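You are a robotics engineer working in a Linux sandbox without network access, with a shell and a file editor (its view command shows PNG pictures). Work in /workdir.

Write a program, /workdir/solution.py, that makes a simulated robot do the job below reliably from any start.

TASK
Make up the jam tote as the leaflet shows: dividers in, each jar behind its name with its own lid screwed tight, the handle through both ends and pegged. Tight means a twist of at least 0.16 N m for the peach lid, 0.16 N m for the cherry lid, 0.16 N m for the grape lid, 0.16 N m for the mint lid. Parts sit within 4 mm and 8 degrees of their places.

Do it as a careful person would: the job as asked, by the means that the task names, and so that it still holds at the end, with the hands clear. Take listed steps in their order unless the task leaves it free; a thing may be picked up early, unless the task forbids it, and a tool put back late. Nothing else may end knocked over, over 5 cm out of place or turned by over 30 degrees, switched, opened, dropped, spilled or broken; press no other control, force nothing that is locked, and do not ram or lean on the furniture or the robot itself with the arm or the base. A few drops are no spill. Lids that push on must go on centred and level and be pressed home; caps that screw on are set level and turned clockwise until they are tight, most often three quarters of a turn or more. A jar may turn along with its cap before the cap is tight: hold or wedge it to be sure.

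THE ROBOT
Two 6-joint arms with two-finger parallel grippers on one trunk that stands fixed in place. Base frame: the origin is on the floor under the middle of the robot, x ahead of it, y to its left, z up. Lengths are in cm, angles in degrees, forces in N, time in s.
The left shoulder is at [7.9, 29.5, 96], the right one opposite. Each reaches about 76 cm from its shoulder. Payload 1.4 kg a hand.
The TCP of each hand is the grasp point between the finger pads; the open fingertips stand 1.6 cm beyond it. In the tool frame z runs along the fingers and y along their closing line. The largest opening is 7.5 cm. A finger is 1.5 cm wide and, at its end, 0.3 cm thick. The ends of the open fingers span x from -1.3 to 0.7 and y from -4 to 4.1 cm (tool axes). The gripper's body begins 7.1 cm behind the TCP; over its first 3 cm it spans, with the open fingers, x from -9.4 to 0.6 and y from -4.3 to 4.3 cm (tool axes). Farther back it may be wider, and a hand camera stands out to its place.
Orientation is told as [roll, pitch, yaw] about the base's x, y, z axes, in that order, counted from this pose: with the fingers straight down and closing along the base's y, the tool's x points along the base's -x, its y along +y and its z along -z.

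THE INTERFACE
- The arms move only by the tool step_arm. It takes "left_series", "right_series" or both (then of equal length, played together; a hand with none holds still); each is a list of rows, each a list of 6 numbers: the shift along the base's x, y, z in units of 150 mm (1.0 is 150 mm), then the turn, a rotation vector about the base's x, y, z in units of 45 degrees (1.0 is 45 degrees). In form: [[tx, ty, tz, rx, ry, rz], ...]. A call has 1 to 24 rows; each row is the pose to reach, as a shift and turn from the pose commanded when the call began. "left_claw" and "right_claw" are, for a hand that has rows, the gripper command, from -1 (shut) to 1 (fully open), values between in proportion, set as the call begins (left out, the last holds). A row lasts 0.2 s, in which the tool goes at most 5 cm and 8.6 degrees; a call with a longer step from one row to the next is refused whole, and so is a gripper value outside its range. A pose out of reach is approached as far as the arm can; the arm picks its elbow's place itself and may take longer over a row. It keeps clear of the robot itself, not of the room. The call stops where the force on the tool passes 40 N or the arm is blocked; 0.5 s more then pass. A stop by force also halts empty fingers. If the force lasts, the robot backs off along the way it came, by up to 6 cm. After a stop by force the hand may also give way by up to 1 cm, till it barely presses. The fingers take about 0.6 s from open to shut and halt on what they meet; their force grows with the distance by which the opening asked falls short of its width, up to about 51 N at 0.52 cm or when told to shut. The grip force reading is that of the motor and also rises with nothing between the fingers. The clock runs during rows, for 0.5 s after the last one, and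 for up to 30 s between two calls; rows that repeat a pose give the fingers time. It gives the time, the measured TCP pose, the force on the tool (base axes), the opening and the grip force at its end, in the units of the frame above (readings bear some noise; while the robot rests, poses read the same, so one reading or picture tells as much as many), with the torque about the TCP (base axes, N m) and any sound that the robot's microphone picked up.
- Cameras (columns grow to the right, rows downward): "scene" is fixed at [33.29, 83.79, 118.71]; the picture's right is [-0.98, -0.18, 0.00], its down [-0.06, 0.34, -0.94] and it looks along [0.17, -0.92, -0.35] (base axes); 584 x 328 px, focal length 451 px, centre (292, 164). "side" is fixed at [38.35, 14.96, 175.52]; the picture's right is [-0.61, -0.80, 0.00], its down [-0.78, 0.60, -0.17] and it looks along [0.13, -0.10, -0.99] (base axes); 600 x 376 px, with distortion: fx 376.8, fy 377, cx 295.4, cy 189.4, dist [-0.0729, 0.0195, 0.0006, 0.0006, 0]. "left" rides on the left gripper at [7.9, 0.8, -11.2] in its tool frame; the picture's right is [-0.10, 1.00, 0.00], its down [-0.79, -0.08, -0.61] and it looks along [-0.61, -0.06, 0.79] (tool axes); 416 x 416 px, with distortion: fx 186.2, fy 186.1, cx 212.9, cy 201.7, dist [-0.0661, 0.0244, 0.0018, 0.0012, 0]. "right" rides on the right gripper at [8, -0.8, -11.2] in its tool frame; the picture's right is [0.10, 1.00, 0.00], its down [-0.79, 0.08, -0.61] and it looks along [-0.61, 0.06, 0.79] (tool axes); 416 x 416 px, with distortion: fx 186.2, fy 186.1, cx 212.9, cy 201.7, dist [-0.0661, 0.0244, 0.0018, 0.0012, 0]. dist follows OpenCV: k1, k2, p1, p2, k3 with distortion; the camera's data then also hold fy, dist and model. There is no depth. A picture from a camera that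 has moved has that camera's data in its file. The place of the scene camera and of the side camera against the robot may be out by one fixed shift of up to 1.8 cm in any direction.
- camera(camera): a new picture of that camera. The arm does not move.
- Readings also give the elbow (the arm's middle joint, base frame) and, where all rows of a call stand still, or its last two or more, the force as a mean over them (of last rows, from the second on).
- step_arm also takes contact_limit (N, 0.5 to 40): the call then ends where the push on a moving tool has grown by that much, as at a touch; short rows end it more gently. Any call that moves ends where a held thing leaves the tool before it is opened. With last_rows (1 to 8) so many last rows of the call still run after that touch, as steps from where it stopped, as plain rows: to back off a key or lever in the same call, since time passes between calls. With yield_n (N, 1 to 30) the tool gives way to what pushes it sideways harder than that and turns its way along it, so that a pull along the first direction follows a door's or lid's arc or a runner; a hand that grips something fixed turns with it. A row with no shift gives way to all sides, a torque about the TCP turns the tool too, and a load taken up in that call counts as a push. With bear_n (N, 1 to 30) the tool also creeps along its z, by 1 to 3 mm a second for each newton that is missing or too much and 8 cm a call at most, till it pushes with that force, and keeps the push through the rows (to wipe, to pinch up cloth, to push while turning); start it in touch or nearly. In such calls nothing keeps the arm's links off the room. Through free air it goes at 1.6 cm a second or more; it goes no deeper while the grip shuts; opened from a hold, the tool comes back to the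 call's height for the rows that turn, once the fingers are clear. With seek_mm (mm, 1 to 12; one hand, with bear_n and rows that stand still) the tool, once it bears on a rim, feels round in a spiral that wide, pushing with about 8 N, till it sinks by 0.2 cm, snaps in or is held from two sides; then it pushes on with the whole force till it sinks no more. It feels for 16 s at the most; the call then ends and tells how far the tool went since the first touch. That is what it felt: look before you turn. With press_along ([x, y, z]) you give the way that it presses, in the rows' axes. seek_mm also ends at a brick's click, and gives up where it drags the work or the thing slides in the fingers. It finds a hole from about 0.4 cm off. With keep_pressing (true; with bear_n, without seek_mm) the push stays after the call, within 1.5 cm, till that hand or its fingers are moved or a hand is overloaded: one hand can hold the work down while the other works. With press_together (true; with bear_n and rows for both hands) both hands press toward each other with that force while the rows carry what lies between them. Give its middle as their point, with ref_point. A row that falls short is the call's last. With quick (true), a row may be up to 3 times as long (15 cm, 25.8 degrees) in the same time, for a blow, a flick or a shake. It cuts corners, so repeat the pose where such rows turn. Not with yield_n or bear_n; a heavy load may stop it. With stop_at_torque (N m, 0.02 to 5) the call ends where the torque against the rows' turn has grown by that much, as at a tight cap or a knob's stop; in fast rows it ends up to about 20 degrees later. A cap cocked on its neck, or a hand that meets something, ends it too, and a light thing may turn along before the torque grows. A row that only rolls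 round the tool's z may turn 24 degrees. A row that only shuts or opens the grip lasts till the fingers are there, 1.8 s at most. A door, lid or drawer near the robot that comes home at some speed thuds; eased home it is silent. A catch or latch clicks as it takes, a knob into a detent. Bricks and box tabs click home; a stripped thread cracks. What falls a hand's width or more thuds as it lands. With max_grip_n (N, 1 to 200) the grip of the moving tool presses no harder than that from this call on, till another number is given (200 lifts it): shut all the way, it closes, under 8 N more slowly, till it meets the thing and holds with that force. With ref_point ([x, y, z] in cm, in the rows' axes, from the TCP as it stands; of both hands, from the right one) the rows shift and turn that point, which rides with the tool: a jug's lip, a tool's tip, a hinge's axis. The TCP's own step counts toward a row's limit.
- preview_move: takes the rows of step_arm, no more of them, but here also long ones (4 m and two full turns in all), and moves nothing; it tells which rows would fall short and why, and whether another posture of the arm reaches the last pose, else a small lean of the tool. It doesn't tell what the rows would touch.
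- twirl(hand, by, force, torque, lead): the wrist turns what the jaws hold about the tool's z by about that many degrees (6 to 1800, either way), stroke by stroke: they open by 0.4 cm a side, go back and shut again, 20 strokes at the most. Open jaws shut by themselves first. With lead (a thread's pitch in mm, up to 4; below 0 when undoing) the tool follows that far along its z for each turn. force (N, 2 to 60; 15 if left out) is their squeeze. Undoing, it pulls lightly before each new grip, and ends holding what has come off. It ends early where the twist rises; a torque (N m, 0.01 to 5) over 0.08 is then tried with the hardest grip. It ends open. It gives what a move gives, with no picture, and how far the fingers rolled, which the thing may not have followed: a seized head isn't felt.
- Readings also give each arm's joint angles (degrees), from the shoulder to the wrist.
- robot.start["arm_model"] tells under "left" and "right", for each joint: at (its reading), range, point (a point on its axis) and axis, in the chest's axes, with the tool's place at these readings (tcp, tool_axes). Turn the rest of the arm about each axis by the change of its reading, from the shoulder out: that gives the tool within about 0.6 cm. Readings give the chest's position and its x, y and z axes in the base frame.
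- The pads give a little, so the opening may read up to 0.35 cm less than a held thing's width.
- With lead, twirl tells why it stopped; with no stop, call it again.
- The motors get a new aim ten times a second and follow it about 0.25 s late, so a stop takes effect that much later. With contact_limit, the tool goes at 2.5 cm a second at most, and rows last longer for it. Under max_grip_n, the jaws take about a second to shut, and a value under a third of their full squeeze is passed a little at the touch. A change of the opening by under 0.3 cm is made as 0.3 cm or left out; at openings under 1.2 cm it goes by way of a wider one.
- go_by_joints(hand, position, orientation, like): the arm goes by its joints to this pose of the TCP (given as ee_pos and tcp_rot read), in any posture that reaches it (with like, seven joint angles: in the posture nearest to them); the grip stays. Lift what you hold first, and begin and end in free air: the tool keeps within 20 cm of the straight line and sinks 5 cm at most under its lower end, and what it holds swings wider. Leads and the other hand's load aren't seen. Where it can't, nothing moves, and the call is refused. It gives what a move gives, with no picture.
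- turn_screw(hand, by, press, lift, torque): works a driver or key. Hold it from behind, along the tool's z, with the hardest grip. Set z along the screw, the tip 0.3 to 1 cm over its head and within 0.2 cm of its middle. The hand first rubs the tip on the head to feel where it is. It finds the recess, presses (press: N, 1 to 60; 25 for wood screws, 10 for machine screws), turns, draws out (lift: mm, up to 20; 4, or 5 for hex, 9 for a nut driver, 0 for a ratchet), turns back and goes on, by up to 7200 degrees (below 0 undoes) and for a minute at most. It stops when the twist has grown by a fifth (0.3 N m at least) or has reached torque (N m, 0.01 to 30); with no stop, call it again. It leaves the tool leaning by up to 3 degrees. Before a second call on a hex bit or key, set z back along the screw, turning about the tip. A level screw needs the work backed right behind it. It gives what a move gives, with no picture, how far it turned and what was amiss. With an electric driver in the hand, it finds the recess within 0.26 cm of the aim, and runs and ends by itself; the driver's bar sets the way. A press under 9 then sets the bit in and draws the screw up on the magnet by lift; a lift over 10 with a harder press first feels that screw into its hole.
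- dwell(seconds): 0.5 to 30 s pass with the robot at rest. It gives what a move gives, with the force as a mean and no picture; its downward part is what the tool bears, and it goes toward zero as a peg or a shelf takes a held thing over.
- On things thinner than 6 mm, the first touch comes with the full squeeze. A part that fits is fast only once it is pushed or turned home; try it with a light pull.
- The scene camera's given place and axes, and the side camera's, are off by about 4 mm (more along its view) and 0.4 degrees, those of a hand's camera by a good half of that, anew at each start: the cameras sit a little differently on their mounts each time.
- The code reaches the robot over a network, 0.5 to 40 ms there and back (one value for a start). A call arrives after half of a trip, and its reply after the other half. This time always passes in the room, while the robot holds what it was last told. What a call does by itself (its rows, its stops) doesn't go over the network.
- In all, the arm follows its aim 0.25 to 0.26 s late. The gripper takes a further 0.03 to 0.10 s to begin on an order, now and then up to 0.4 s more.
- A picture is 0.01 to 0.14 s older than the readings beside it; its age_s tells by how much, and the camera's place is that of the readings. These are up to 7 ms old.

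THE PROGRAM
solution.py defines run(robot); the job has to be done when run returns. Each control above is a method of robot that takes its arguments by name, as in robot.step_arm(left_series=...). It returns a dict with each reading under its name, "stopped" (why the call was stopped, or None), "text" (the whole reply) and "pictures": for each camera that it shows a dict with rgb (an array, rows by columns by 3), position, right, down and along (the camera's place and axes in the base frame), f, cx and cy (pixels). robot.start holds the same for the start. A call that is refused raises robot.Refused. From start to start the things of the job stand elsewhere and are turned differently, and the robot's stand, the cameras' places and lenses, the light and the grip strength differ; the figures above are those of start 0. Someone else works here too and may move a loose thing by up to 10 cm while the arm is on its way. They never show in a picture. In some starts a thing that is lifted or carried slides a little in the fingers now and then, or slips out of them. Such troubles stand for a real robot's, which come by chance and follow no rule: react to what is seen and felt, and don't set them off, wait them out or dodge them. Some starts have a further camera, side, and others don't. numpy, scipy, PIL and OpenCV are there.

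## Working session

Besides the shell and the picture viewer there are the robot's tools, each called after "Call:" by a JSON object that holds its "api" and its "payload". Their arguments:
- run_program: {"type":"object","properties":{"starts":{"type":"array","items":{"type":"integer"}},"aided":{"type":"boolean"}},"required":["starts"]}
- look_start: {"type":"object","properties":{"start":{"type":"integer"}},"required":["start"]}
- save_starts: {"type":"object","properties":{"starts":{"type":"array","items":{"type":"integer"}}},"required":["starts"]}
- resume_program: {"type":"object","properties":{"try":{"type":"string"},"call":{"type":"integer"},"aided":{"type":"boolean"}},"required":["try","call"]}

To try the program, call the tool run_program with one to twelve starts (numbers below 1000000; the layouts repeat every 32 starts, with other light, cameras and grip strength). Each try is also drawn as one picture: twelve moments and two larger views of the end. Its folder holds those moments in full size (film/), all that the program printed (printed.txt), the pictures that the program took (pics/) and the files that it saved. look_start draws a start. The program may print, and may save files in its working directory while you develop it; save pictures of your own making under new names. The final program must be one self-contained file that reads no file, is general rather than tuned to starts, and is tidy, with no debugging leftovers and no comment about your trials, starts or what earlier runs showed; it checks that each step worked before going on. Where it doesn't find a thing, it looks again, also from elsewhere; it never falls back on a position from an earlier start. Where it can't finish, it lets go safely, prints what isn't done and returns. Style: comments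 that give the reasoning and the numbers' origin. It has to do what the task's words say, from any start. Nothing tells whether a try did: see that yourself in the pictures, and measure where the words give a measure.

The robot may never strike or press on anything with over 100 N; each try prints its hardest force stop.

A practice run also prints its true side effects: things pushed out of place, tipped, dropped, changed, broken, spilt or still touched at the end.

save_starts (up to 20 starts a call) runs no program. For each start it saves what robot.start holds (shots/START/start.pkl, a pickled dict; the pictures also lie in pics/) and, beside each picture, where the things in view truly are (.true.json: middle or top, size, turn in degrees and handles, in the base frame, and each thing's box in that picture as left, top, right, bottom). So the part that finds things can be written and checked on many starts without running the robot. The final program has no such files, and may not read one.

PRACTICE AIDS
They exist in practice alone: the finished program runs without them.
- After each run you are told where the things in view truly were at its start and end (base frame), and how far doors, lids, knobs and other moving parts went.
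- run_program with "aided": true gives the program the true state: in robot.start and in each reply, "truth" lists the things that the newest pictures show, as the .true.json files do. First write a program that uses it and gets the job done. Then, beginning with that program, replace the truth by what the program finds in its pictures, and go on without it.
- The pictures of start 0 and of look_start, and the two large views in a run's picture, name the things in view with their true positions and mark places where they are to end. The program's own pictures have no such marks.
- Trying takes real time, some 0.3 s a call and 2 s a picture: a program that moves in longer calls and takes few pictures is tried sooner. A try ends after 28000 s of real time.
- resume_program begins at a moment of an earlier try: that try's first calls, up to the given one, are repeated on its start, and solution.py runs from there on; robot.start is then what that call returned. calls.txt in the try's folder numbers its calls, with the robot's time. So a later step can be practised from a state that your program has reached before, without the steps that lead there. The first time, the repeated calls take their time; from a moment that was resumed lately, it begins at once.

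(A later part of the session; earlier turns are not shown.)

```bash
cd /workdir; cat src/80_looking.py src/85_handling.py
```

```text
# ---------------------------------------------------------------- where to look from


def park(world, arm):
    T = arm.base @ pose((31, arm.sign * 32, 101), aimed(-arm.sign * 10, 15))
    if norm(twist(arm.T, T)[:3]) > 3:
        travel(world, arm, T)


def viewpoint(world, arm, points, postures=None, distance=18, scene=None):
    """A tool pose from which the arm's camera sees most of some points from close by. With the
    `postures` of the other arm, it keeps clear of them and looks across that arm's line of sight."""
    n, target = 8000, points.mean(0)
    R = aimed(RNG.uniform(-140, 140, n), RNG.uniform(-15, 50, n), RNG.uniform(-25, 25, n))
    # The fingers fill the picture's lower half, so the target goes into the upper one.
    rays = unit(np.c_[RNG.uniform(-0.55, 0.55, n), RNG.uniform(-0.7, -0.25, n), np.ones(n)])
    ranges = distance * RNG.uniform(0.85, 1.9, n)
    T = poses(target - np.einsum("nij,nj->ni", R, apply(arm.mount, rays * ranges[:, None])), R)
    T, ranges = np.concatenate([arm.T[None], T]), np.r_[0, ranges]
    eyes = (T @ arm.mount)[:, :3, 3]
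    ranges[0] = norm(eyes[0] - target)
    q, leeway = arm.solve(T)
    merit = (-ranges / distance - 0.002 * np.abs(q - arm.q).max(1) + 0.01 * np.minimum(leeway, 15)
             - 0.01 * np.maximum(np.abs(q[:, 4]) - 60, 0))
    merit[0] += 0.2  # staying saves a move
    scene = list(scene or world.shapes())
    if postures is not None:
        tool = arm.other.pose(postures[0])
        across = np.cross(unit(target - eyes), unit(target - (tool @ arm.other.mount)[:3, 3]))
        merit += 1.5 * np.minimum(np.linalg.norm(across, axis=1), 0.85)
    else:
        tool = arm.other.T
    scene += [(shape, tool @ T) for shape, T in hand_shapes(arm.other.gap)]
    order = np.flatnonzero(leeway > 5)
    # A first sieve with a few balls leaves out what is plainly too near the other arm.
    centres, sizes = arm_balls(arm.other, arm.other.q if postures is None else postures, BODY_BALLS)
    for ball in BODY_BALLS[[0, 3, 12, 15, -1]]:
        gaps = cdist(T[order] @ np.r_[ball[:3], 1] @ np.eye(4, 3), centres.reshape(-1, 3)) - np.tile(sizes, len(centres))
        order = order[gaps.min(1) > ball[3] + 3]
    order = order[np.argsort(-merit[order])]
    best, best_merit, tried = None, -np.inf, 0
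    for part in np.array_split(order, len(order) // 40 + 1):
        for i in part[clearance(world, arm, q[part], own_balls(arm, coarse=True), others=postures) > ROOM + 0.5]:
            camera = T[i] @ arm.mount
            local = apply(inv(camera), points)
            own = [(shape, T[i] @ U) for shape, U in hand_shapes(arm.gap)]
            seen = (arm.lens.inside(arm.lens.project(local), 15)
                    & (cast(scene + own, camera, unit(local))[0] > np.linalg.norm(local, axis=1) - 0.3))
            value = merit[i] + 1.5 * np.log(seen.mean() + 0.02)
            if value > best_merit:
                best, best_merit = T[i], value
            tried += 1
        if tried > 50:
            break
    if best is None:
        raise Trouble(f"no place for the {arm.side} camera")
    return best


def outline(shape, T, around=None, radius=np.inf):
    """Some dozens of points on a shape's edges, in the world, near a point if one is given."""
    points = apply(T, shape.points)
    if around is not None:
        points = points[np.linalg.norm(points - around, axis=1) < radius]
    return points[::len(points) // 40 + 1]


def inspect(world, arm, points, focus=(), distance=18):
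    """Takes an arm's camera to some points and looks at them."""
    T = viewpoint(world, arm, points, distance=distance)
    if norm(twist(arm.T, T)) > 0.1:
        travel(world, arm, T)
    return world.look(arm, focus=focus)


def search_for(world, things, views=()):
    """Finds things in the given views, or else in new ones: where they were, then all over the board."""
    missing = [t for t in things if not (views and world.find(t, views))]
    was = [(t.last if t.local is None else t.T)[:2, 3] for t in missing if t.local is not None or t.last is not None]
    fresh = []
    for x, y in was + [(-8, -6), (-6, 14), (-6, -18), (8, -12), (8, 14), (0, 0), (-14, 24), (-14, -24)]:
        if not missing:
            break
        arm = min(world.arms, key=lambda a: (a.held is not None, -a.sign * y))
        if abs(arm.other.T[1, 3] - y) < 25 and not arm.other.held:
            park(world, arm.other)
        patch = np.array([(x + dx, y + dy, 1.5) for dx in (-6, 0, 6) for dy in (-7, 0, 7)])
        if inspect(world, arm, patch, distance=22):
            fresh.append(world.views[-1])
            missing = [t for t in missing if not world.find(t, fresh[-3:])]
    if missing:
        raise Trouble("cannot find the " + ", the ".join(t.name for t in missing))


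def survey(world):
    """Looks over the table from high up with both hands, and finds the board and all the parts."""
    robot, pictures = world.robot, {arm: [] for arm in world.arms}
    for arm in world.arms:
        swing(arm, [arm.solve(pose((40, arm.sign * 14, 101), aimed(-arm.sign * 8, 12)))[0]])
        pictures[arm].append(arm.picture())
    fixed = [Picture(data) for name, data in robot.start["pictures"].items() if name not in ("left", "right")]
    base = inv(find_board(fixed + [taken[0] for taken in pictures.values()]))
    for arm in world.arms:
        arm.base = base
        world.align_camera(arm, pictures[arm] + [arm.lens])
    for x, y, z, course, tilt in ((None,) * 5, (-11, 19, 21, 25, 22), (-15, 10, 27, 0, 5)):
        for arm in world.arms:
            if x is not None:
                swing(arm, [arm.solve(pose((x, arm.sign * y, z), aimed(-arm.sign * course, tilt)))[0]])
            world.look(arm)
        if len(world.views) >= 4:
            break
    if not world.views:
        raise Trouble("cannot find the board")
    search_for(world, world.things, list(world.views))


# ---------------------------------------------------------------- gripping and setting in

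GRIP_POINT = np.array([0.05, 0, 0.9])  # on the pads, near enough to the tips for low things
ROUND, TILTS = np.arange(-180, 180, 5.0), np.arange(15, 65, 5)
SHOULDER = np.arange(6) == 1
# For a small correction joints back off and come again. The three pitch joints do so together, as
# for a pull along the arm, which makes the errors of their aims cancel.
BACK_OFF = np.array([0.6, -1.1, 2.2, -1.1, 1.3, 1.5])
JOINT_SETS = np.array(list(itertools.product((False, True), repeat=4)))[:, [0, 1, 1, 1, 2, 3]]


def grips_at(point, yaws, tilts):
    """Tool poses in a thing's frame that pinch it at a point: one row per tilt, one column per yaw."""
    R = aimed(np.asarray(yaws, float)[None], np.asarray(tilts, float)[:, None])
    return poses(np.asarray(point) - R @ GRIP_POINT, R)


def rate(world, arm, T, gap, skip, rise=3.0, strict=True):
    """The merit of tool poses: room for the fingers and the hand, there and `rise` higher, and for
    the joints. Poses that will not do get -inf."""
    stack = T.reshape(-1, 4, 4)
    q, leeway = arm.solve(stack)
    above, leeway_above = arm.solve(pose((0, 0, rise)) @ stack)
    leeway = np.minimum(leeway, leeway_above)
    merit = (0.5 * np.log(np.clip(leeway, 1, 25) / 25) + 0.4 - 0.001 * np.abs(q[:, 4:]).sum(1)
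             - 0.01 * np.maximum(np.abs(q[:, 4]) - 60, 0) + np.log(np.clip(q[:, 2], 20, 65) / 65))
    merit[leeway < (5 if strict else 1)] = -np.inf
    fingers = hand_balls(gap)[:-len(BODY_BALLS)]
    for balls, least, enough, weight in ((BODY_BALLS, 0.3, 2.2, 0.8), (fingers, 0.03, 0.8, 0.7)):
        k = np.flatnonzero(merit > -np.inf)
        if len(k):
            room = np.minimum(*(clearance(world, arm, p[k], balls, skip, [], enough) for p in (q, above)))
            gain = weight * np.log(np.maximum(room + 0.15, 0.01) / (enough + 0.15)) + 1
            merit[k] += np.where(room > (least if strict else -0.15), gain, -np.inf)
    return merit.reshape(T.shape[:-2])


def reachable(grips, T, opening):
    """Tool poses for grips on a thing at T, raised by up to 5 mm where the fingertips would meet the board."""
    tools, tips = T @ grips, hand_balls(opening)
    lowest = tools[..., 2, 3] + (tools[..., 2, :3] @ tips[tips[:, 2] > 0.5, :3].T).min(-1)
    tools[..., 2, 3] += np.clip(0.2 - lowest, 0, 0.5)
    return tools


def choose_grip(world, thing, T, grips, opening, there):
    """The merit, arm and grip that do best both for a thing at T and where it is to go.
    `there` holds each arm's merit for the latter, one for each row of grips."""
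    best = -np.inf, None, None
    for arm, later in there.items():
        rows = np.flatnonzero(later > -np.inf)
        if len(rows):
            tools = reachable(grips[rows], T, opening)
            here = rate(world, arm, tools, opening, [thing])
            merit = here + later[rows, None] + np.minimum(here, later[rows, None])
            if merit.max() > best[0]:
                best = merit.max(), arm, inv(T) @ tools.reshape(-1, 4, 4)[merit.argmax()]
    return best


def settle(world, arm, goal, point, cm, degrees, tries=4, skip=()):
    """Brings a point of the tool to where the goal pose has it, within tolerances along and about
    the world's axes. Joints stick, so those that help back off and come again."""
    weights, shift = 1 / np.r_[cm, np.multiply(degrees, DEG)], pose(point)
    balls = own_balls(arm)
    for attempt in range(tries + 1):
        T = arm.T
        miss = weights * twist(T @ shift, goal @ shift)
        if norm(miss) < 1 + 0.15 * attempt or attempt == tries:
            return norm(miss) < 1.8
        J = arm.jacobian(arm.q)
        J = weights[:, None] * np.vstack([J[:3] + np.cross(J[3:].T, T[:3, :3] @ point).T, J[3:]])
        # The pitch joints stay put only if they last moved together.
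        sets = JOINT_SETS[1:] if abs(arm.way[1:4] @ np.sign(BACK_OFF[1:4])) == 3 else JOINT_SETS[JOINT_SETS[:, 1]]
        parts = J * sets[:, None]
        steps = (np.linalg.pinv(parts) @ miss) * sets
        left = ((miss - steps @ J.T) ** 2).sum(1) + 0.6 * (parts @ arm.noise(arm.q) * parts).sum((1, 2))
        joints, step = sets[left.argmin()], steps[left.argmin()]
        aim = arm.q + step
        # Each comes from the side that has room, by choice from the side that it came from before.
        ways = np.unique((2.0 * JOINT_SETS - 1) * joints, axis=0)
        backs = np.vstack([k * (ways * BACK_OFF - 0.3 * SHOULDER * joints) for k in (1, 0.5)])
        room = clearance(world, arm, np.vstack([aim, aim + backs]), balls, skip, reach=1.0)
        merit = (5 * np.minimum(room[1:] - min(room[0], 0.4), 0) + 0.3 * (np.arange(len(backs)) < len(ways))
                 - 0.02 * (np.sign(backs) * (arm.way + 2 * np.sign(step) * (np.abs(step) > 1))).sum(1))
        back = backs[merit.argmax()] * (merit.max() > -0.3)
        arm.follow([aim + back], joints=joints, hold=2)
        arm.follow(aim + np.outer((0.45, 0.12, 0), arm.q - aim), joints=joints, hold=2)


def approach(world, arm, T, gap=None):
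    """Goes to the open place before a tool pose, with the other arm out of the way."""
    if gap is not None and not np.isclose(arm.gap, gap, atol=0.3):
        withdraw(world, arm)
        arm.grip(gap)
    before = standoff(world, arm, T, own_balls(arm))
    if clearance(world, arm, arm.solve(np.array([before, T]))[0], own_balls(arm), world.things).min() < \
            clearance(world, arm, arm.solve(np.array([before, T]))[0], own_balls(arm), world.things, []).min():
        park(world, arm.other)
    try:
        travel(world, arm, before)
    except Trouble:
        park(world, arm.other)
        travel(world, arm, before)


def seen(thing, least=0.4):
    return thing.support[0] > least and thing.support[1] >= 12


def confirm(world, arm, thing):
    """Looks whether a loose thing is still where it was. If it does not show, it is searched for, and
    the answer is False, since the hands may have gone elsewhere. A thing that has moved is a trouble."""
    before = thing.T
    thing.disturb(1.0)
    showed = world.look(arm, focus=[thing]) and seen(thing)
    if not showed:
        search_for(world, [thing])
    moved = twist(before, thing.T)
    if norm(moved[:3]) > 1.0 or norm(moved[3:]) > 10 * DEG:
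        raise Trouble(f"the {thing.name} was moved")
    return showed


def descend(arm, T):
    """Goes straight to a pose close to things. False if the hand was pushed off its way."""
    arm.follow(arm.line(T, 0.8), hold=2)
    return norm(twist(arm.T, T)[:3]) < 0.8


def pick(world, arm, thing, grip, opening, width, force):
    """Takes a thing with a grip given in its frame, and lifts it clear."""
    approach(world, arm, thing.T @ grip, opening)
    if not confirm(world, arm, thing):
        approach(world, arm, thing.T @ grip, opening)
        world.look(arm, focus=[thing])
    if not descend(arm, shifted(thing.T @ grip, (0, 0, 0.15))):
        raise Trouble(f"the fingers met something by the {thing.name}")
    world.look(arm, focus=[thing])
    tolerance = 0.15 if thing.shape is PEG or thing.shape is BAR else 0.22
    if not (seen(thing, 0.3) and settle(world, arm, thing.T @ grip, GRIP_POINT, [tolerance] * 3, [3] * 3, 6)):
        raise Trouble(f"the fingers do not get round the {thing.name}")
    arm.grip(0, force, rows=7)
    if abs(arm.gap - (width - 0.12)) > 0.3:
        arm.grip(opening)
        raise Trouble(f"the fingers missed the {thing.name}")
    take_over(arm, thing, inv(grip), force)
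    arm.follow(arm.line(standoff(world, arm, arm.T, own_balls(arm))), free=False)


def take(world, thing, grips, width, force, goal_merit):
    """Gets a thing into a hand, unless it is in one already, and gives that arm. goal_merit(arm) rates
    each row of grips for where the thing is to go. If no grip suits both places, it is moved first."""
    if thing.parent in world.arms:
        return thing.parent
    opening = min(width + 1.8, WIDEST) if thing.shape is not BAR else BAR_OPENING
    there = {arm: goal_merit(arm) for arm in world.arms}
    _, arm, grip = choose_grip(world, thing, thing.T, grips, opening, there)
    if arm is None:
        _, arm, grip = choose_grip(world, thing, thing.T, grips, opening, {a: np.zeros(len(grips)) for a in world.arms})
        if arm is None:
            raise Trouble(f"the {thing.name} is out of reach")
        pick(world, arm, thing, grip, opening, width, force)
        put_down(world, arm, lambda T: choose_grip(world, thing, T, grips, opening, there)[0])
        raise Trouble(f"the {thing.name} had to be moved first")
    pick(world, arm, thing, grip, opening, width, force)
    return arm


def take_over(arm, thing, planned, force):
    """The pads centre the thing between them; along them it stays where it was."""
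    local = inv(arm.T) @ thing.T
    point = apply(inv(planned), GRIP_POINT)
    local[1, 3] -= apply(local, point)[1]
    arm.held, arm.pinch, thing.rest = thing, (arm.gap, force), thing.T
    arm.lags.fade("payload", 0)
    thing.put(arm.T @ local, arm, [0.15] * 3, [2.5] * 3)


def let_go(arm, gap, parent):
    thing, T = arm.held, arm.held.T
    arm.grip(gap)
    arm.held = None
    thing.put(T, parent, [0.15] * 3, [2] * 3)


def put_down(world, arm, wish=lambda T: 0):
    """Sets the held thing on a free spot of the board, the way up it was. wish(T) rates the spots."""
    thing, gap = arm.held, min(arm.gap + 1.2, WIDEST)
    attitude = max(world.attitudes(thing), key=lambda A: A[2, :3] @ thing.rest[2, :3])
    up = align(thing.rest[:3, :3] @ attitude[2, :3], EZ) @ thing.rest[:3, :3]
    n = 1500
    spots = poses(np.c_[RNG.uniform(-14, 10, n), RNG.uniform(-23, 23, n), np.full(n, attitude[2, 3])],
                  turns(2, RNG.uniform(0, 360, n)) @ up)
    tools = spots @ inv(thing.local)
    merit = rate(world, arm, tools, gap, [])
    best, best_merit, tried = None, -np.inf, 0
    for i in np.argsort(-merit)[:np.isfinite(merit).sum()]:
        points = apply(spots[i], thing.solid.points[::7]) * (1, 1, 0) + 0.7 * EZ
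        if (tried < 40 and (np.abs(points[:, :2]) < (15.5, 25)).all()
                and all(shape.distance(apply(inv(T), points), np.full(len(points), 2)).min() > room for shape, T, room in
                        [(BOARD, np.eye(4), 0.65)] + [(t.solid, t.T, 1.5) for t in world.known if t is not thing])):
            tried, value = tried + 1, merit[i] + wish(spots[i])
            if value > best_merit:
                best, best_merit = spots[i], value
    if best is None:
        raise Trouble(f"no free spot for the {thing.name}")
    approach(world, arm, best @ inv(thing.local))
    world.look(arm, focus=[thing])
    descend(arm, shifted(best, 0.4 * EZ) @ inv(thing.local))
    press_home(arm, best)
    let_go(arm, gap, None)
    thing.put(thing.T, None, [0.3] * 3, [3] * 3)
    withdraw(world, arm)


def watch(world, arm, T, places, points):
    """Puts the other arm's camera where it sees the points, while this arm works at the tool poses
    `places` with the held thing at T."""
    scene = world.shapes([arm.held]) + [(arm.held.shape, T)]
    view = viewpoint(world, arm.other, points, arm.solve(np.array(places))[0], scene=scene)
    if norm(twist(arm.other.T, view)) > 0.1:
        travel(world, arm.other, view)


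def check_hold(world, arm, host, both=True):
    """Looks at the held thing and at where it goes, with both cameras or the arm's own."""
    thing, tote, before = arm.held, world.tote, world.tote.T
    thing.disturb(0.7)
    if not world.look(*[arm, arm.other][:1 + both], focus=[*dict.fromkeys([tote, host]), thing]):
        raise Trouble("the pictures do not fit")
    if tote.support[0] < 0.4 and tote.support[1] > 40 or norm(twist(before, tote.T)[:3]) > 1.5:
        raise Trouble("the tote was moved")
    if both and not seen(thing, 0.3):
        raise Trouble(f"the {thing.name} does not show in the hand")


def dip_shift(arm, point, drop):
    """How a point of the tool moves when the shoulder alone lowers it by `drop`, and by what angle."""
    J = arm.jacobian(arm.q)[:, 1]
    way = J[:3] + np.cross(J[3:], arm.T[:3, :3] @ point)
    return way * drop / -way[2], drop / -way[2]


def feel(arm, T, radius):
    """Lifts the held thing off a rim and skims it over the seat, in a spiral about tool pose T, so
    that it drops in where it fits. The two turns lie closer together than a seat's play of 2 mm."""
    u = np.r_[0, 0, np.sqrt(np.arange(17) / 16)]
    shifts = radius * np.r_[u, 0.5, 0][:, None] * turns(2, 720 * np.r_[u, 1, 1])[..., 0]
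    shifts[:3, 2] = 0.6, 0.6, 0.3
    push = np.outer(np.r_[0, 0, np.linspace(0, 1.2, len(shifts) - 2)], (0, 0, -1, 0, 0, 0))
    arm.follow(arm.solve(poses(T[:3, 3] + shifts, T[:3, :3]))[0], push=push, free=False)


def set_in(world, arm, goal, host, depth, cm, degrees, hover=0.4):
    """Lowers the held thing into a seat `depth` deep, at pose `goal` in the frame of `host`.
    The last millimetres before the rim are made by the shoulder alone, since joints that start
    again stray sideways."""
    thing = arm.held
    tool = lambda up: shifted(host.T @ goal, (0, 0, up)) @ inv(thing.local)
    entered = lambda: apply(inv(host.T @ goal), thing.T[:3, 3])[2] < depth - 0.33
    for attempt in range(4):
        descend(arm, tool(depth + hover + 0.2))
        for _ in range(2):
            check_hold(world, arm, host)
            point, before = thing.local[:3, 3], arm.q
            aim = shifted(tool(depth), -dip_shift(arm, point, hover)[0] * (1, 1, 0) + hover * EZ)
            settle(world, arm, aim, point, cm, degrees, 3 + attempt)
            if np.abs(arm.q - before).max() < 3:
                break
        drop = min(twist(tool(depth), arm.T)[2] + 0.65, 1.6)
        arm.follow([arm.q + SHOULDER * dip_shift(arm, point, drop)[1]], joints=SHOULDER, free=False, hold=2)
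        dev('dipped', twist(host.T @ goal, thing.T) * _TW, depth)
        for radius in (0.2, 0.3):
            if not entered():
                feel(arm, tool(depth - 0.35), radius)
                dev('felt', twist(host.T @ goal, thing.T) * _TW, depth)
        host.disturb(0.4)
        if entered():
            return
    raise Trouble(f"the {thing.name} does not go in")


def press_home(arm, T, force=3.0):
    """Lowers the held thing the rest of the way to pose T. True if it gets there."""
    thing = arm.held
    for extra in (0, 0.2, 0.5):
        aim = shifted(T, -extra * EZ) @ inv(thing.local)
        arm.follow(arm.line(aim, 0.6), push=np.r_[0, 0, -force * (extra > 0), 0, 0, 0], free=False, hold=2)
        if twist(T, thing.T)[2] < 0.12:
            break
    return twist(T, thing.T)[2] < 0.3


def best_turn(world, arm, goal, yaws, gap, rise):
    """The turn about its own z in which the held thing is best set down at a goal."""
    options = poses(np.zeros(3), turns(2, np.asarray(yaws, float)))
    merit = rate(world, arm, goal @ options @ inv(arm.held.local), gap, [], rise, False)
    if merit.max() == -np.inf:
        name = arm.held.name
        put_down(world, arm)
        raise Trouble(f"the {name} has to be taken another way")
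    return options[merit.argmax()]


def place(world, thing, grips, width, force, host, goal, yaws, depth, cm, degrees, home=None):
    """Takes a thing, sets it into its seat in a host at any of some turns, lets go and looks at it.
    `home` is a point in the tote's frame to steer to once it has entered. Gives the arm."""
    release, rise = width + 0.8, min(depth + 0.6, 3)
    arm = take(world, thing, grips, width, force,
               lambda arm: rate(world, arm, host.T @ goal @ grips, release, [thing], rise).max(1))
    goal = goal @ best_turn(world, arm, host.T @ goal, yaws, release, rise)
    over = shifted(host.T @ goal, (0, 0, depth + 0.6))
    tool = over @ inv(thing.local)
    approach(world, arm, tool)
    check_hold(world, arm, host, both=False)
    watch(world, arm, over, [tool, arm.T, shifted(tool, -depth * EZ)],
          np.vstack([outline(thing.shape, over), outline(host.shape, host.T, over[:3, 3], 4.5)]))
    for attempt in range(2):
        set_in(world, arm, goal, host, depth, cm, degrees)
        end = host.T @ goal
        if home is not None:
            end[:2, 3] = apply(world.tote.T, home)[:2]
        if press_home(arm, end):
            break
    else:
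        raise Trouble(f"the {thing.name} does not go home")
    let_go(arm, release, host)
    for moved in {host, world.tote}:
        moved.disturb(0.7)
    return arm
```

```bash
cd /workdir; cat src/87_lids.py src/88_handle.py src/90_job.py; cat tools/hook.py
```

```text
# ---------------------------------------------------------------- lids
# No hand can reach the tote with its fingers upright, and the posts and neighbours leave little
# room, so a lid is turned in strokes, the slanted hand swinging round it. Nothing can hold a jar in
# its cell; pressing it on the tote's floor does, with about 0.012 N m for each newton.

LID_REST, LID_SEAT = 4.6, 4.3  # a lid's underside above the jar's foot: set on, and screwed home
LID_OPENING = 5.3
THREAD = 290  # degrees of strokes to the seat: 250 of thread, and the jar creeps along a little
LIGHT_PRESS, HARD_PRESS, STILL_PRESS = 9, 24, 15
TIGHT = 0.15  # N m as read
FIRM = 55
COURSES = np.arange(-180, 180, 2.5)


def lid_grips(courses, tilts):
    """Grips 2 mm short of the lid's middle, which keeps the fingertips off the tote's ends."""
    grips = grips_at((0, 0, 1.05), courses, tilts)
    grips[..., :3, 3] -= 0.2 * unit(grips[..., :3, 2] * (1, 1, 0))
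    return grips


def cell(flavour):
    """A jar's place in the tote; at the ends 0.5 mm off the middle, so that its lid clears the post."""
    return pose((0, np.clip(CELL_Y[flavour], -7.9, 7.9), FLOOR_Z))


def lid_place(world, flavour, height=LID_SEAT):
    """The lid's pose on its jar, square to the board."""
    return pose(apply(world.jars[flavour].T, height * EZ))


def course(T):
    return heading(np.cross(T[:3, 1], EZ))


def arcs(world, arm, flavour, tilts):
    """For each tilt, the best range of courses over which a hand can turn a lid: (merit, from, to)."""
    found, skip = [], [world.lids[flavour], world.jars[flavour]]
    at = lid_place(world, flavour)
    tools = at @ lid_grips(COURSES, tilts)
    merit = rate(world, arm, tools, LID_OPENING, skip, 0.4)
    # The hand's own camera has to see the lid, not a post.
    sight = np.linspace(apply(at, LID_H * EZ), (tools @ arm.mount)[..., :3, 3], 20)[3:]
    room = TOTE.distance(apply(inv(world.tote.T), sight.reshape(-1, 3)), np.ones(sight.size // 3))
    merit[room.reshape(sight.shape[:-1]).min(0) < 0] = -np.inf
    for row in merit:
        best = -np.inf, 0, 0
        for a, b in np.flatnonzero(np.diff(np.r_[0, row > -np.inf, 0])).reshape(-1, 2):
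            for low, high in itertools.combinations(range(a, b), 2):
                if 3 <= high - low <= 28:
                    best = max(best, (np.log(high - low) + 0.4 * row[low:high + 1].min(), COURSES[high], COURSES[low]))
        found.append(best)
    return np.array(found)


def swings(arm, T, axis, angles, drift=np.zeros(3)):
    """Poses and joint angles that swing the tool about the vertical through a point, which drifts."""
    T = np.array([shifted(about(axis, turn(EZ, a)) @ T, drift * a / angles[-1]) for a in angles])
    q, leeway = arm.solve(T)
    if leeway.min() < 0:
        raise Trouble("a turn is out of reach")
    return T, q


def stroke(world, arm, flavour, degrees, force, drift=np.zeros(3)):
    """Turns the gripped lid clockwise while bearing down on it, and steers it by `drift`. Gives the
    angle made and the twist (N m) felt at the end. A hard press eases to STILL_PRESS by then, since
    an arm that rests under more reports that it is blocked."""
    start, axis = arm.T, world.lids[flavour].T[:3, 3]
    shares = np.linspace(0, 1, int(max(degrees / 4, force / 2)) + 3)
    T, q = swings(arm, start, axis, -degrees * shares, drift)
    down = -np.outer(np.interp(shares, (0, 0.25, 0.75, 1), (4, force, force, min(force, STILL_PRESS))), EZ)
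    push = np.c_[down, np.cross(axis - T[:, :3, 3], down) / 100]
    felt = 0.0
    if arm.follow(q, push=push, hold=0):
        felt = arm.torque[2] + np.cross(T[-1, :3, 3] - axis, arm.force)[2] / 100
        dev('F', arm.force, arm.torque)
        arm.follow(q[[-1] * 3], push=np.outer((0.6, 0.2, 0), push[-1]), joints=np.zeros(6, bool))
    world.jars[flavour].disturb()
    world.lids[flavour].disturb()
    world.tote.disturb(0.3)
    return -twist(start, arm.T)[5] / DEG, felt


def check_lid(world, flavour, highest, *arms):
    """Looks whether a lid sits level and centred on its jar, and no higher than it should."""
    lid, jar = world.lids[flavour], world.jars[flavour]
    if not (world.look(*arms, focus=[jar, lid]) and seen(lid)):
        raise Trouble(f"the {lid.name} is not on its jar")
    x, y, z = lid.local[:3, 3]
    if np.hypot(x, y) > 0.3 or z > highest or angle(lid.T[:3, 2], EZ) > 5:
        raise Trouble(f"the {lid.name} sits askew")


def set_lid(world, flavour):
    """Sets a lid on its jar."""
    lid, jar = world.lids[flavour], world.jars[flavour]
    arm = place(world, lid, lid_grips(ROUND, TILTS), 2 * LID_R, 200, jar, pose((0, 0, LID_REST)), ROUND,
                JAR_H - LID_REST, (0.08, 0.08, 0.15), (1.2, 1.2, 6))
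    check_lid(world, flavour, LID_REST + 0.2, arm, arm.other)
    lid.put(jar.T @ pose((0, 0, lid.local[2, 3])), jar, (0.02, 0.02, 0.08), [0.3] * 3)
    withdraw(world, arm)


def straddle(world, arm, flavour, start, tilt):
    """Brings the open fingers round a lid that is on its jar."""
    lid, jar = world.lids[flavour], world.jars[flavour]
    grip = lambda: pose(lid.T[:3, 3]) @ lid_grips([start], [tilt])[0, 0]
    back = wrap(start - course(arm.T))
    before = about(lid.T[:3, 3], turn(EZ, -back)) @ grip()
    if norm(twist(arm.T, before)[:3]) > 0.8 or abs(back) > 80:
        approach(world, arm, grip(), LID_OPENING)
        if not confirm(world, arm, world.tote) or not descend(arm, grip()):
            raise Trouble(f"the fingers do not get round the {lid.name}")
    elif abs(back) > 2:
        arm.follow(swings(arm, before, lid.T[:3, 3], back * eased(int(abs(back) / 4) + 3))[1], hold=2)
    check_lid(world, flavour, LID_REST + 0.2, arm)


def pinch_lid(world, arm, flavour, start, tilt):
    lid = world.lids[flavour]
    grip = pose(lid.T[:3, 3]) @ lid_grips([start], [tilt])[0, 0]
    if not settle(world, arm, grip, GRIP_POINT, (0.3, 0.3, 0.2), (3, 3, 5), 5):
        raise Trouble(f"the fingers do not get round the {lid.name}")
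    arm.grip(0)
    if abs(arm.gap - 2 * LID_R) > 0.45:
        arm.grip(LID_OPENING)
        raise Trouble(f"the fingers missed the {lid.name}")


def best_arc(world, flavour):
    """The arm and the tilt that turn a lid best; an arm that is there already is preferred."""
    at = world.lids[flavour].T[:3, 3]
    merit = np.array([arcs(world, arm, flavour, TILTS)[:, 0] + 0.3 * (norm(arm.T[:3, 3] - at) < 3)
                      * (np.abs(TILTS - angle(arm.T[:3, 2], -EZ)) < 2.5) for arm in world.arms])
    if merit.max() == -np.inf:
        raise Trouble(f"no room to turn the {flavour} lid")
    which, row = np.unravel_index(merit.argmax(), merit.shape)
    return world.arms[which], TILTS[row]


def screw_lid(world, flavour):
    """Runs a lid down its thread under a light press and tightens it under a hard one. The strokes
    also steer the jar to the middle of its cell, and light ones go on until it is there."""
    lid, jar = world.lids[flavour], world.jars[flavour]
    arm, tilt = best_arc(world, flavour)
    _, start, end = arcs(world, arm, flavour, [tilt])[0]
    bias, spare = np.zeros(3), 5
    while True:
        straddle(world, arm, flavour, start, tilt)
        off = (world.tote.T @ cell(flavour) - jar.T)[:3, 3] * (1, 1, 0)
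        firm = lid.firm >= FIRM and lid.local[2, 3] < LID_SEAT + 0.15
        if firm and (norm(off) < 0.23 or not spare):
            break
        if lid.turned > 3 * THREAD:
            raise Trouble(f"the {lid.name} does not get tight")
        pinch_lid(world, arm, flavour, start, tilt)
        bias = np.clip(bias + 0.4 * off, -0.6, 0.6)
        hard = lid.turned > THREAD and not firm
        degrees = min(start - end, 20 if firm else 40 if hard else 70)
        made, felt = stroke(world, arm, flavour, degrees, HARD_PRESS if hard else LIGHT_PRESS, off + bias)
        dev('stroke', flavour, arm.side, tilt, start, end, 'made %.0f total %.0f felt %.2f' % (made, lid.turned + made, felt), hard, 'lid z %.2f' % lid.local[2, 3], 'off', off[:2], bias[:2]); rel(world, flavour)
        arm.grip(LID_OPENING)
        lid.turned += max(made, 5)
        lid.firm += made * (hard and felt >= TIGHT)
        spare -= firm
    rel(world, flavour)
    lid.tight = True
    withdraw(world, arm)


# ---------------------------------------------------------------- the handle and its pegs
# The handle is held by one end and pushed in from outside, through the near post and then the far
# one. Places along that way are given as how far the handle's middle is from the tote's.

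POST_Y = (POST_IN + POST_OUT) / 2
BEFORE_NEAR, BEFORE_FAR = BAR_HALF[1] + POST_OUT + 0.7, BAR_HALF[1] - POST_IN + 0.7
BAR_DIAGONAL, BAR_OPENING = 2 * np.hypot(BAR_HALF[0], BAR_HALF[2]), 2.9
HALF_TURNS = poses(np.zeros(3), turns(2, [0, 180]))
PEG_IN = 0.75  # a peg is guided this far; deeper, the fingers would meet the post


def bar_pose(y):
    return pose((0, y, HOLE_Z))


def bar_grips():
    """Only a hand that leans far forward reaches the handle's rests, so it is pinched across its
    diagonal, 1 cm from an end. One column for each way round that it may lie."""
    R = turns(1, [-33, -40, -47])[:, None, None] @ aimed(np.array([-90.0, 90.0])[:, None], np.arange(-50, 51, 5.0))
    R = R.reshape(-1, 3, 3)
    grips = np.vstack([poses((0, k * (BAR_HALF[1] - 1), 0) - R @ GRIP_POINT, R) for k in (-1, 1)])
    return HALF_TURNS @ grips[:, None]


def rate_threading(world, arm, grips, strict=True):
    """The merit of grips for the whole way in, from the side on which they hold the handle."""
    sides = np.sign(grips[..., 1, 3])
    return np.min([rate(world, arm, world.tote.T @ poses(np.multiply.outer(y * sides, EY) + HOLE_Z * EZ, np.eye(3)) @ grips,
                        BAR_OPENING, [world.bar], 2, strict) for y in (0, BEFORE_NEAR / 2, BEFORE_NEAR)], 0)


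def at_post(world, end):
    """How far the handle's axis passes from the middle of a post's hole, and whether it is in it."""
    T = inv(world.tote.T) @ world.bar.T
    distance = (end * POST_Y - T[1, 3]) / (T[1, 1] + 1e-9)
    miss = norm(T[:3, 3] + distance * T[:3, 1] - (0, end * POST_Y, HOLE_Z))
    return miss, miss < 0.5 and abs(distance) < BAR_HALF[1]


def slide(world, arm, T, tolerance):
    """Moves the held handle to pose T (tote's frame), asking for more where friction holds it back."""
    bar, extra = world.bar, 0.0
    goal = world.tote.T @ T
    for _ in range(3):
        arm.follow(arm.line(goal @ pose(extra * EY) @ inv(bar.local), 0.6), free=False, hold=2)
        short = -apply(inv(goal), bar.T[:3, 3])[1]
        if abs(short) < tolerance:
            break
        extra = np.clip(extra * (extra * short > 0) + 0.6 * short, -1, 1)
    world.tote.disturb(0.7)


def thread_bar(world):
    """Puts the handle through both posts. Each move is chosen from what the last pictures show."""
    bar, tote, grips = world.bar, world.tote, bar_grips()
    arm = take(world, bar, grips, BAR_DIAGONAL, 200, lambda arm: rate_threading(world, arm, grips).max(1))
    entered = at_post(world, 1)[1] or at_post(world, -1)[1]
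    flip = HALF_TURNS[int(bar.T[:3, 1] @ tote.T[:3, 1] < 0) if entered else
                      rate_threading(world, arm, HALF_TURNS @ inv(bar.local), False).argmax()]
    side = np.sign((flip @ inv(bar.local))[1, 3])
    at = lambda y: bar_pose(side * y) @ flip
    tool = lambda y: tote.T @ at(y) @ inv(bar.local)

    def watch_post(end, ys):
        hole = apply(tote.T, (0, end * POST_Y, HOLE_Z))
        watch(world, arm, tote.T @ at(ys[0]), [*map(tool, ys), arm.T],
              np.vstack([outline(shape, T, hole, 2.7) for shape, T in ((TOTE, tote.T), (BAR, tote.T @ at(ys[0])))]))
        return end

    if not entered:
        approach(world, arm, tool(BEFORE_NEAR))
    watched = None
    for _ in range(24):
        end = -side if at_post(world, side)[1] else side
        if watched != end:
            watched = watch_post(end, [BEFORE_NEAR, BEFORE_NEAR - 3] if end == side else [BEFORE_FAR, 0, 10, 20])
        check_hold(world, arm, tote)
        (near, in_near), (far, in_far) = at_post(world, side), at_post(world, -side)
        y = side * apply(inv(tote.T), bar.T[:3, 3])[1]
        dev('bar', side, 'near %.2f far %.2f y %.2f' % (near, far, y), twist(tote.T @ at(y), bar.T) * _TW, arm.gap, arm.force)
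        tip = apply(bar.local @ flip, -side * BAR_HALF * EY)
        if in_near and in_far:
            if abs(y) < 0.09:
                break
            slide(world, arm, at(0), 0.08)
        elif not in_near:
            if near < 0.2 and abs(y - BEFORE_NEAR) < 0.55:
                slide(world, arm, at(BEFORE_NEAR - 2.6), 0.6)
            else:
                if norm(twist(arm.T, tool(BEFORE_NEAR))[:3]) > 0.6:
                    descend(arm, tool(BEFORE_NEAR))
                settle(world, arm, tool(BEFORE_NEAR), tip, (0.12, 0.3, 0.12), (0.7, 2.5, 0.7), 4)
        elif far < 0.22 and abs(y - BEFORE_FAR) < 0.55:
            slide(world, arm, at(BEFORE_FAR - 2.4), 0.6)
        else:
            slide(world, arm, at(max(y - 10.5, BEFORE_FAR)), 0.5)
    if not (at_post(world, 1)[1] and at_post(world, -1)[1]):
        raise Trouble("the handle does not go through the posts")
    let_go(arm, BAR_OPENING, tote)
    bar.put(tote.T @ pose((0, bar.local[1, 3], HOLE_Z - 0.1)), tote, (0.06, 0.2, 0.04), (0.2, 1.5, 0.3))
    withdraw(world, arm)
    verify(world, bar, bar_pose(0), arm)


def insert_peg(world, end):
    """Sets a peg into the handle, outside the post at one end."""
    bar, home = world.bar, pose((0, end * PEG_Y, BAR_HALF[2] - SHAFT_H))
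    peg = next_loose(world, world.pegs, apply(bar.T, home[:3, 3]))
    grips = grips_at((0, 0, 2.9), np.arange(-180, 180, 10.0), np.arange(-75, 76, 10.0))
    arm = place(world, peg, grips, 2 * HEAD_R, 200, bar, shifted(home, (SHAFT_H - PEG_IN) * EZ), ROUND, PEG_IN,
                (0.07, 0.07, 0.25), (3, 3, 20), home=(0, end * (PEG_Y + 0.05), 0))
    peg.put(bar.T @ shifted(home, 0.2 * EZ), bar, (0.06, 0.06, 0.4), (2, 2, 2))
    withdraw(world, arm)
    verify(world, peg, home, arm)


# ---------------------------------------------------------------- the job

ORDER = ("peach", "mint", "grape", "cherry")  # the end cells first, while their neighbours leave room
ATTEMPTS = 6


def next_loose(world, things, near):
    """Of several like things, the one that is in a hand, or else the loose one nearest to a point."""
    return min((t for t in things if not isinstance(t.parent, Thing)),
               key=lambda t: (t.parent is None) * norm(t.T[:3, 3] - near))


def verify(world, thing, goal, arm):
    """Looks whether a thing sits at its goal in its parent's frame. If not, it counts as loose again."""
    world.look(arm, arm.other, focus=[world.tote, thing])
    if not seen(thing):
        inspect(world, arm, outline(thing.shape, thing.T), [thing])
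    miss = twist(goal, thing.local)[:3]
    dev('verify', thing.name, miss, angle(thing.local[:3, 2], EZ), thing.support)
    if not seen(thing, 0.3):
        thing.lose()
        raise Trouble(f"the {thing.name} does not show in its place")
    if np.hypot(*miss[:2]) > 0.5 or abs(miss[2]) > 0.3 or angle(thing.local[:3, 2], EZ) > 7:
        thing.put(thing.T, None, [0.2] * 3, [2] * 3)
        raise Trouble(f"the {thing.name} does not sit in its place")


def insert_divider(world, y):
    tote, goal, yaws = world.tote, pose((0, y, FLOOR_Z)), (0, 180)
    divider = next_loose(world, world.dividers, apply(tote.T, goal[:3, 3]))
    arm = place(world, divider, grips_at((0, 0, 2.5), yaws, TILTS), DIVIDER_T, 200, tote, goal, yaws,
                WALL_Z - FLOOR_Z, (0.08, 0.08, 0.25), (3, 1.5, 1))
    withdraw(world, arm)
    verify(world, divider, goal, arm)
    divider.put(tote.T @ goal, tote, (0.05, 0.06, 0.02), (1, 0.3, 0.7))


def insert_jar(world, flavour):
    """Takes a jar by its neck, which is 3.9 cm across, and sets it into its cell."""
    tote, jar, goal = world.tote, world.jars[flavour], cell(flavour)
    arm = place(world, jar, grips_at((0, 0, 5.05), ROUND, TILTS), 3.9, 30, tote, goal, ROUND,
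                WALL_Z - FLOOR_Z, (0.13, 0.13, 0.25), (2.5, 2.5, 10))
    withdraw(world, arm)
    verify(world, jar, goal, arm)
    jar.put(tote.T @ pose(np.r_[jar.local[:2, 3], FLOOR_Z]), tote, (0.15, 0.15, 0.02), [0.3] * 3)


def to_do(world):
    """The steps that are still open, in the leaflet's order: (what, function, its arguments)."""
    tote, bar = world.tote, world.bar
    empty = lambda things, host, side: not any(t.parent is host and t.local[1, 3] * side > 0 for t in things)
    name = lambda side: "left" if side > 0 else "right"
    steps = [(f"put the {name(y)} divider in", insert_divider, [y]) for y in SLOT_Y if empty(world.dividers, tote, y)]
    steps += [(f"put the {f} jar behind its name", insert_jar, [f]) for f in ORDER if world.jars[f].parent is not tote]
    for f in ORDER:
        steps += [(f"set the {f} lid on", set_lid, [f])] * (world.lids[f].parent is not world.jars[f])
        steps += [(f"screw the {f} lid tight", screw_lid, [f])] * (not world.lids[f].tight)
    steps += [("put the handle through both ends", thread_bar, [])] * (bar.parent is not tote)
    return steps + [(f"peg the handle's {name(k)} end", insert_peg, [k]) for k in (1, -1) if empty(world.pegs, bar, k)]


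def recover(world):
    """After a trouble: finds out what the hands still hold, frees them otherwise, and looks at the tote."""
    for arm in world.arms:
        if arm.held:
            arm.grip(0, arm.pinch[1], rows=5)
            if arm.gap < 0.6 * arm.pinch[0]:
                arm.held.lose()
                arm.held = None
        if not arm.held:
            if arm.shut:
                arm.grip(min(arm.gap + 1.0, WIDEST))
            withdraw(world, arm)
    arm, tote = min(world.arms, key=lambda a: (a.held is not None, norm(a.T[:3, 3]))), world.tote
    tote.disturb(1.5)
    tote.astray = not (inspect(world, arm, outline(TOTE, tote.T), [tote], 22) and seen(tote))


def work(world):
    """Does the open steps one by one, each up to ATTEMPTS times."""
    failures, troubled = collections.Counter(), False
    while steps := to_do(world):
        what, step, arguments = steps[0]
        if failures[what] >= ATTEMPTS:
            return
        try:
            if troubled:
                troubled = False
                recover(world)
            search_for(world, [t for t in world.things if t.parent is None and (t.local is None or t.astray)])
            step(world, *arguments)
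            save_state(what.replace(' ', '-').replace("'", ''))
        except Trouble as trouble:
            print(f"Trouble ({what}): {trouble}")
            failures[what] += 1
            troubled = True


def finish(world):
    """Puts down what is still in a hand, and takes both hands away from the work."""
    for arm in world.arms:
        try:
            if arm.held and not (arm.held is world.bar and (at_post(world, 1)[1] or at_post(world, -1)[1])):
                put_down(world, arm)
            elif arm.shut:
                arm.grip(min(arm.gap + 1.2, WIDEST))
                arm.held = None
            park(world, arm)
        except Trouble as trouble:
            print(f"Trouble (clearing the {arm.side} hand): {trouble}")


def run(robot):
    world = World(robot)
    try:
        survey(world)
    except Trouble as trouble:
        print(f"Trouble (looking round): {trouble}")
    if world.views:
        work(world)
        finish(world)
    left = [what for what, _, _ in to_do(world)]
    print("Not done: " + "; ".join(left) if left else "The tote is made up.")
# ---- dev hooks (never part of the final program)
import pickle, time, traceback, builtins
np.set_printoptions(suppress=True, linewidth=200, precision=2)
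_log = open('dev.txt', 'w'); _N = [0, 0]; _W = [None]
def dev(*a): builtins.print('[%d]' % _N[0], *a, file=_log, flush=True)
def print(*a, **k): dev('PRINT', *a); builtins.print(*a, **k)
_TW = np.array([1, 1, 1, 57.3, 57.3, 57.3])
class _Robot:
    def __init__(s, r): s.r = r; s.start = r.start; s.Refused = r.Refused; s.truth = None
    def __getattr__(s, n):
        def call(**k):
            o = getattr(s.r, n)(**k); _N[0] += 1
            if o.get('stopped'): dev('STOPPED', o['stopped'])
            extra = [l for l in o['text'].split('\n') if n != 'camera' and ('reach' in l or not l.startswith(('left', 'right', 'clock', 'chest', 'truth', 'stop')))]
            if extra: dev('TEXT', extra)
            if n == 'camera' and o.get('truth'): s.truth = o['truth']
            return o
        return call
def _draw(m, k, scale=2):
    pic = m.views[k][0].what; im = cv2.resize(pic.rgb.astype(np.uint8), None, fx=scale, fy=scale, interpolation=cv2.INTER_CUBIC)
    n = np.cumsum([0] + [len(e.owner) for e in m.edges])
    for p, h in zip(m.edges[k].pixels, m.hit[n[k]:n[k + 1]]):
        cv2.circle(im, tuple(np.round(((p + .5) * scale - .5) * 4).astype(int)), 2, (0, 255, 0) if h > .4 else (255, 0, 255), -1, cv2.LINE_AA, 2)
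    return im[:300 * scale]
_look = World.look
def _look2(self, *arms, focus=(), **k):
    T0 = [a.T for a in arms]; F0 = [t.T for t in focus]; t0 = time.process_time()
    ok = _look(self, *arms, focus=focus, **k); m = self.match; m.linearise()
    if not ok: dev('look FAILED'); return ok
    cv2.imwrite('look%04d.jpg' % _N[0], np.hstack([_draw(m, i) for i in range(len(arms))])[..., ::-1], [1, 88])
    dev('look', ok, '%.1fs' % (time.process_time() - t0), *['%s %.2f/%d %s' % (a.side[0], *m.support(view=i), twist(T, a.T)[:3]) for i, (a, T) in enumerate(zip(arms, T0))],
        *['| %s %.2f/%d %s' % (t.name, *t.support, twist(T, t.T) * _TW) for t, T in zip(focus, F0)])
    return ok
World.look = _look2
def _wrap(name, after=None):
    f = globals()[name]
    def g(*a, **k):
        n0 = _N[0]; t0 = time.process_time()
        try: r = f(*a, **k)
        except Trouble as e: dev(name, 'TROUBLE', e); raise
        dev(name, 'calls', _N[0] - n0, '%.1fs' % (time.process_time() - t0), after(r, *a, **k) if after else '')
        return r
    globals()[name] = g
def _ct(T): return 'at %s course %.0f tilt %.0f' % (T[:3, 3], heading(np.cross(T[:3, 1], EZ)), angle(T[:3, 2], -EZ))
_wrap('settle', lambda r, w, arm, goal, point, *a, **k: (r, twist(arm.T @ pose(point), goal @ pose(point)) * _TW))
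_wrap('travel', lambda r, w, arm, T, **k: '%s %s q %s err %s' % (arm.side, _ct(T), arm.q.round(), twist(arm.T, T)[:3]))
_wrap('pick', lambda r, w, arm, thing, *a, **k: '%s %s gap %.2f' % (arm.side, thing.name, arm.gap))
for _n in ('set_in', 'survey', 'recover', 'put_down'): _wrap(_n)
_wrap('press_home', lambda r, arm, T, *a, **k: (r, twist(T, arm.held.T) * _TW))
_init = World.__init__
def _init2(self, robot): _init(self, robot); _W[0] = self
World.__init__ = _init2
def save_state(tag):
    w = _W[0]; r = w.robot; keep = (w.views, getattr(w, 'match', None)); w.views, w.match, w.robot = [], None, None
    for a in w.arms: a.robot = None; a.lens.rgb = None; a.reply = {'stopped': None, 'text': ''}
    import copyreg, io
    shapes = {id(v): k for k, v in _shapes().items()}
    class P(pickle.Pickler):
        def persistent_id(s, o):
            if isinstance(o, Shape): return shapes[id(o)]
            if isinstance(o, type) and o.__name__ in _CLS and o is globals()[o.__name__]: return 'cls:' + o.__name__
    with open('state_%04d_%s.pkl' % (_N[0], tag), 'wb') as f: P(f).dump(w)
    w.views, w.match = keep; w.robot = r
    for a in w.arms: a.robot = r
    dev('STATE', tag)
_CLS = ('World', 'Arm', 'Thing', 'Filter', 'Kinematics', 'Picture')
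def _shapes(): return dict(TOTE=TOTE, BAR=BAR, DIVIDER=DIVIDER, PEG=PEG, GLASS=GLASS, **{'J' + k: v for k, v in JARS.items()}, **{'L' + k: v for k, v in LIDS.items()})
def load_state(data, robot):
    import io
    class U(pickle.Unpickler):
        def persistent_load(s, k): return globals()[k[4:]] if k.startswith('cls:') else _shapes()[k]
    w = U(io.BytesIO(data)).load(); w.robot = robot; _W[0] = w
    for a in w.arms: a.robot = robot; a.__dict__.setdefault('shut', False); a.__dict__.setdefault('pinch', (0, 200))
    for t in w.things:
        for k, v in dict(last=None, astray=False, firm=0.0, rest=None).items(): t.__dict__.setdefault(k, v)
    return w
_run = run
def truth(w, key):
    dev('TRUTH', *['%s %s yaw %s tilt %s;' % (t['name'], t['centre'], t.get('yaw'), t.get('tilt')) for t in w.robot.truth or [] if key in t['name'] or t['name'] == 'wooden tote'])
def run(robot):
    try:
        if 'STATE' in globals():
            import base64, zlib
            _N[0] = STATE[0]; r = _Robot(robot); w = load_state(zlib.decompress(base64.b64decode(STATE[1])), r); work(w); finish(w)
        else: _run(_Robot(robot))
    except Exception: dev(traceback.format_exc()); builtins.print(traceback.format_exc()[-400:])
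    try: save_state('end')
    except Exception: dev(traceback.format_exc())
def rel(world, f):
    t = {t['name']: t for t in world.robot.truth or []}
    j, l = t.get(f + ' jam jar'), t.get(f + ' lid')
    if j and l: dev('REL', wrap(l['yaw'] - j['yaw']), j['yaw'], j['centre'], l['centre'], l['tilt'], *[(x['centre'], x['yaw']) for n, x in t.items() if 'tote' in n and 'leaf' not in n])
_log2 = open('moves.txt', 'w'); _follow = Arm.follow
def _follow2(self, path, push=None, joints=None, **k):
    q0 = self.q.copy(); T0 = self.T; r = _follow(self, path, push=push, joints=joints, **k); goal = np.array(path)[-1]
    builtins.print('[%d]' % _N[0], self.side[0], 'q', self.q.round(1), 'asked', goal - q0, 'first', np.array(path)[0] - q0, 'miss', self.q - goal, 'j', ''.join(map(str, joints * 1)) if joints is not None else '-', 'xyz miss', twist(self.pose(goal), self.T)[:3], 'F', self.force, file=_log2, flush=True)
    return r
Arm.follow = _follow2
```

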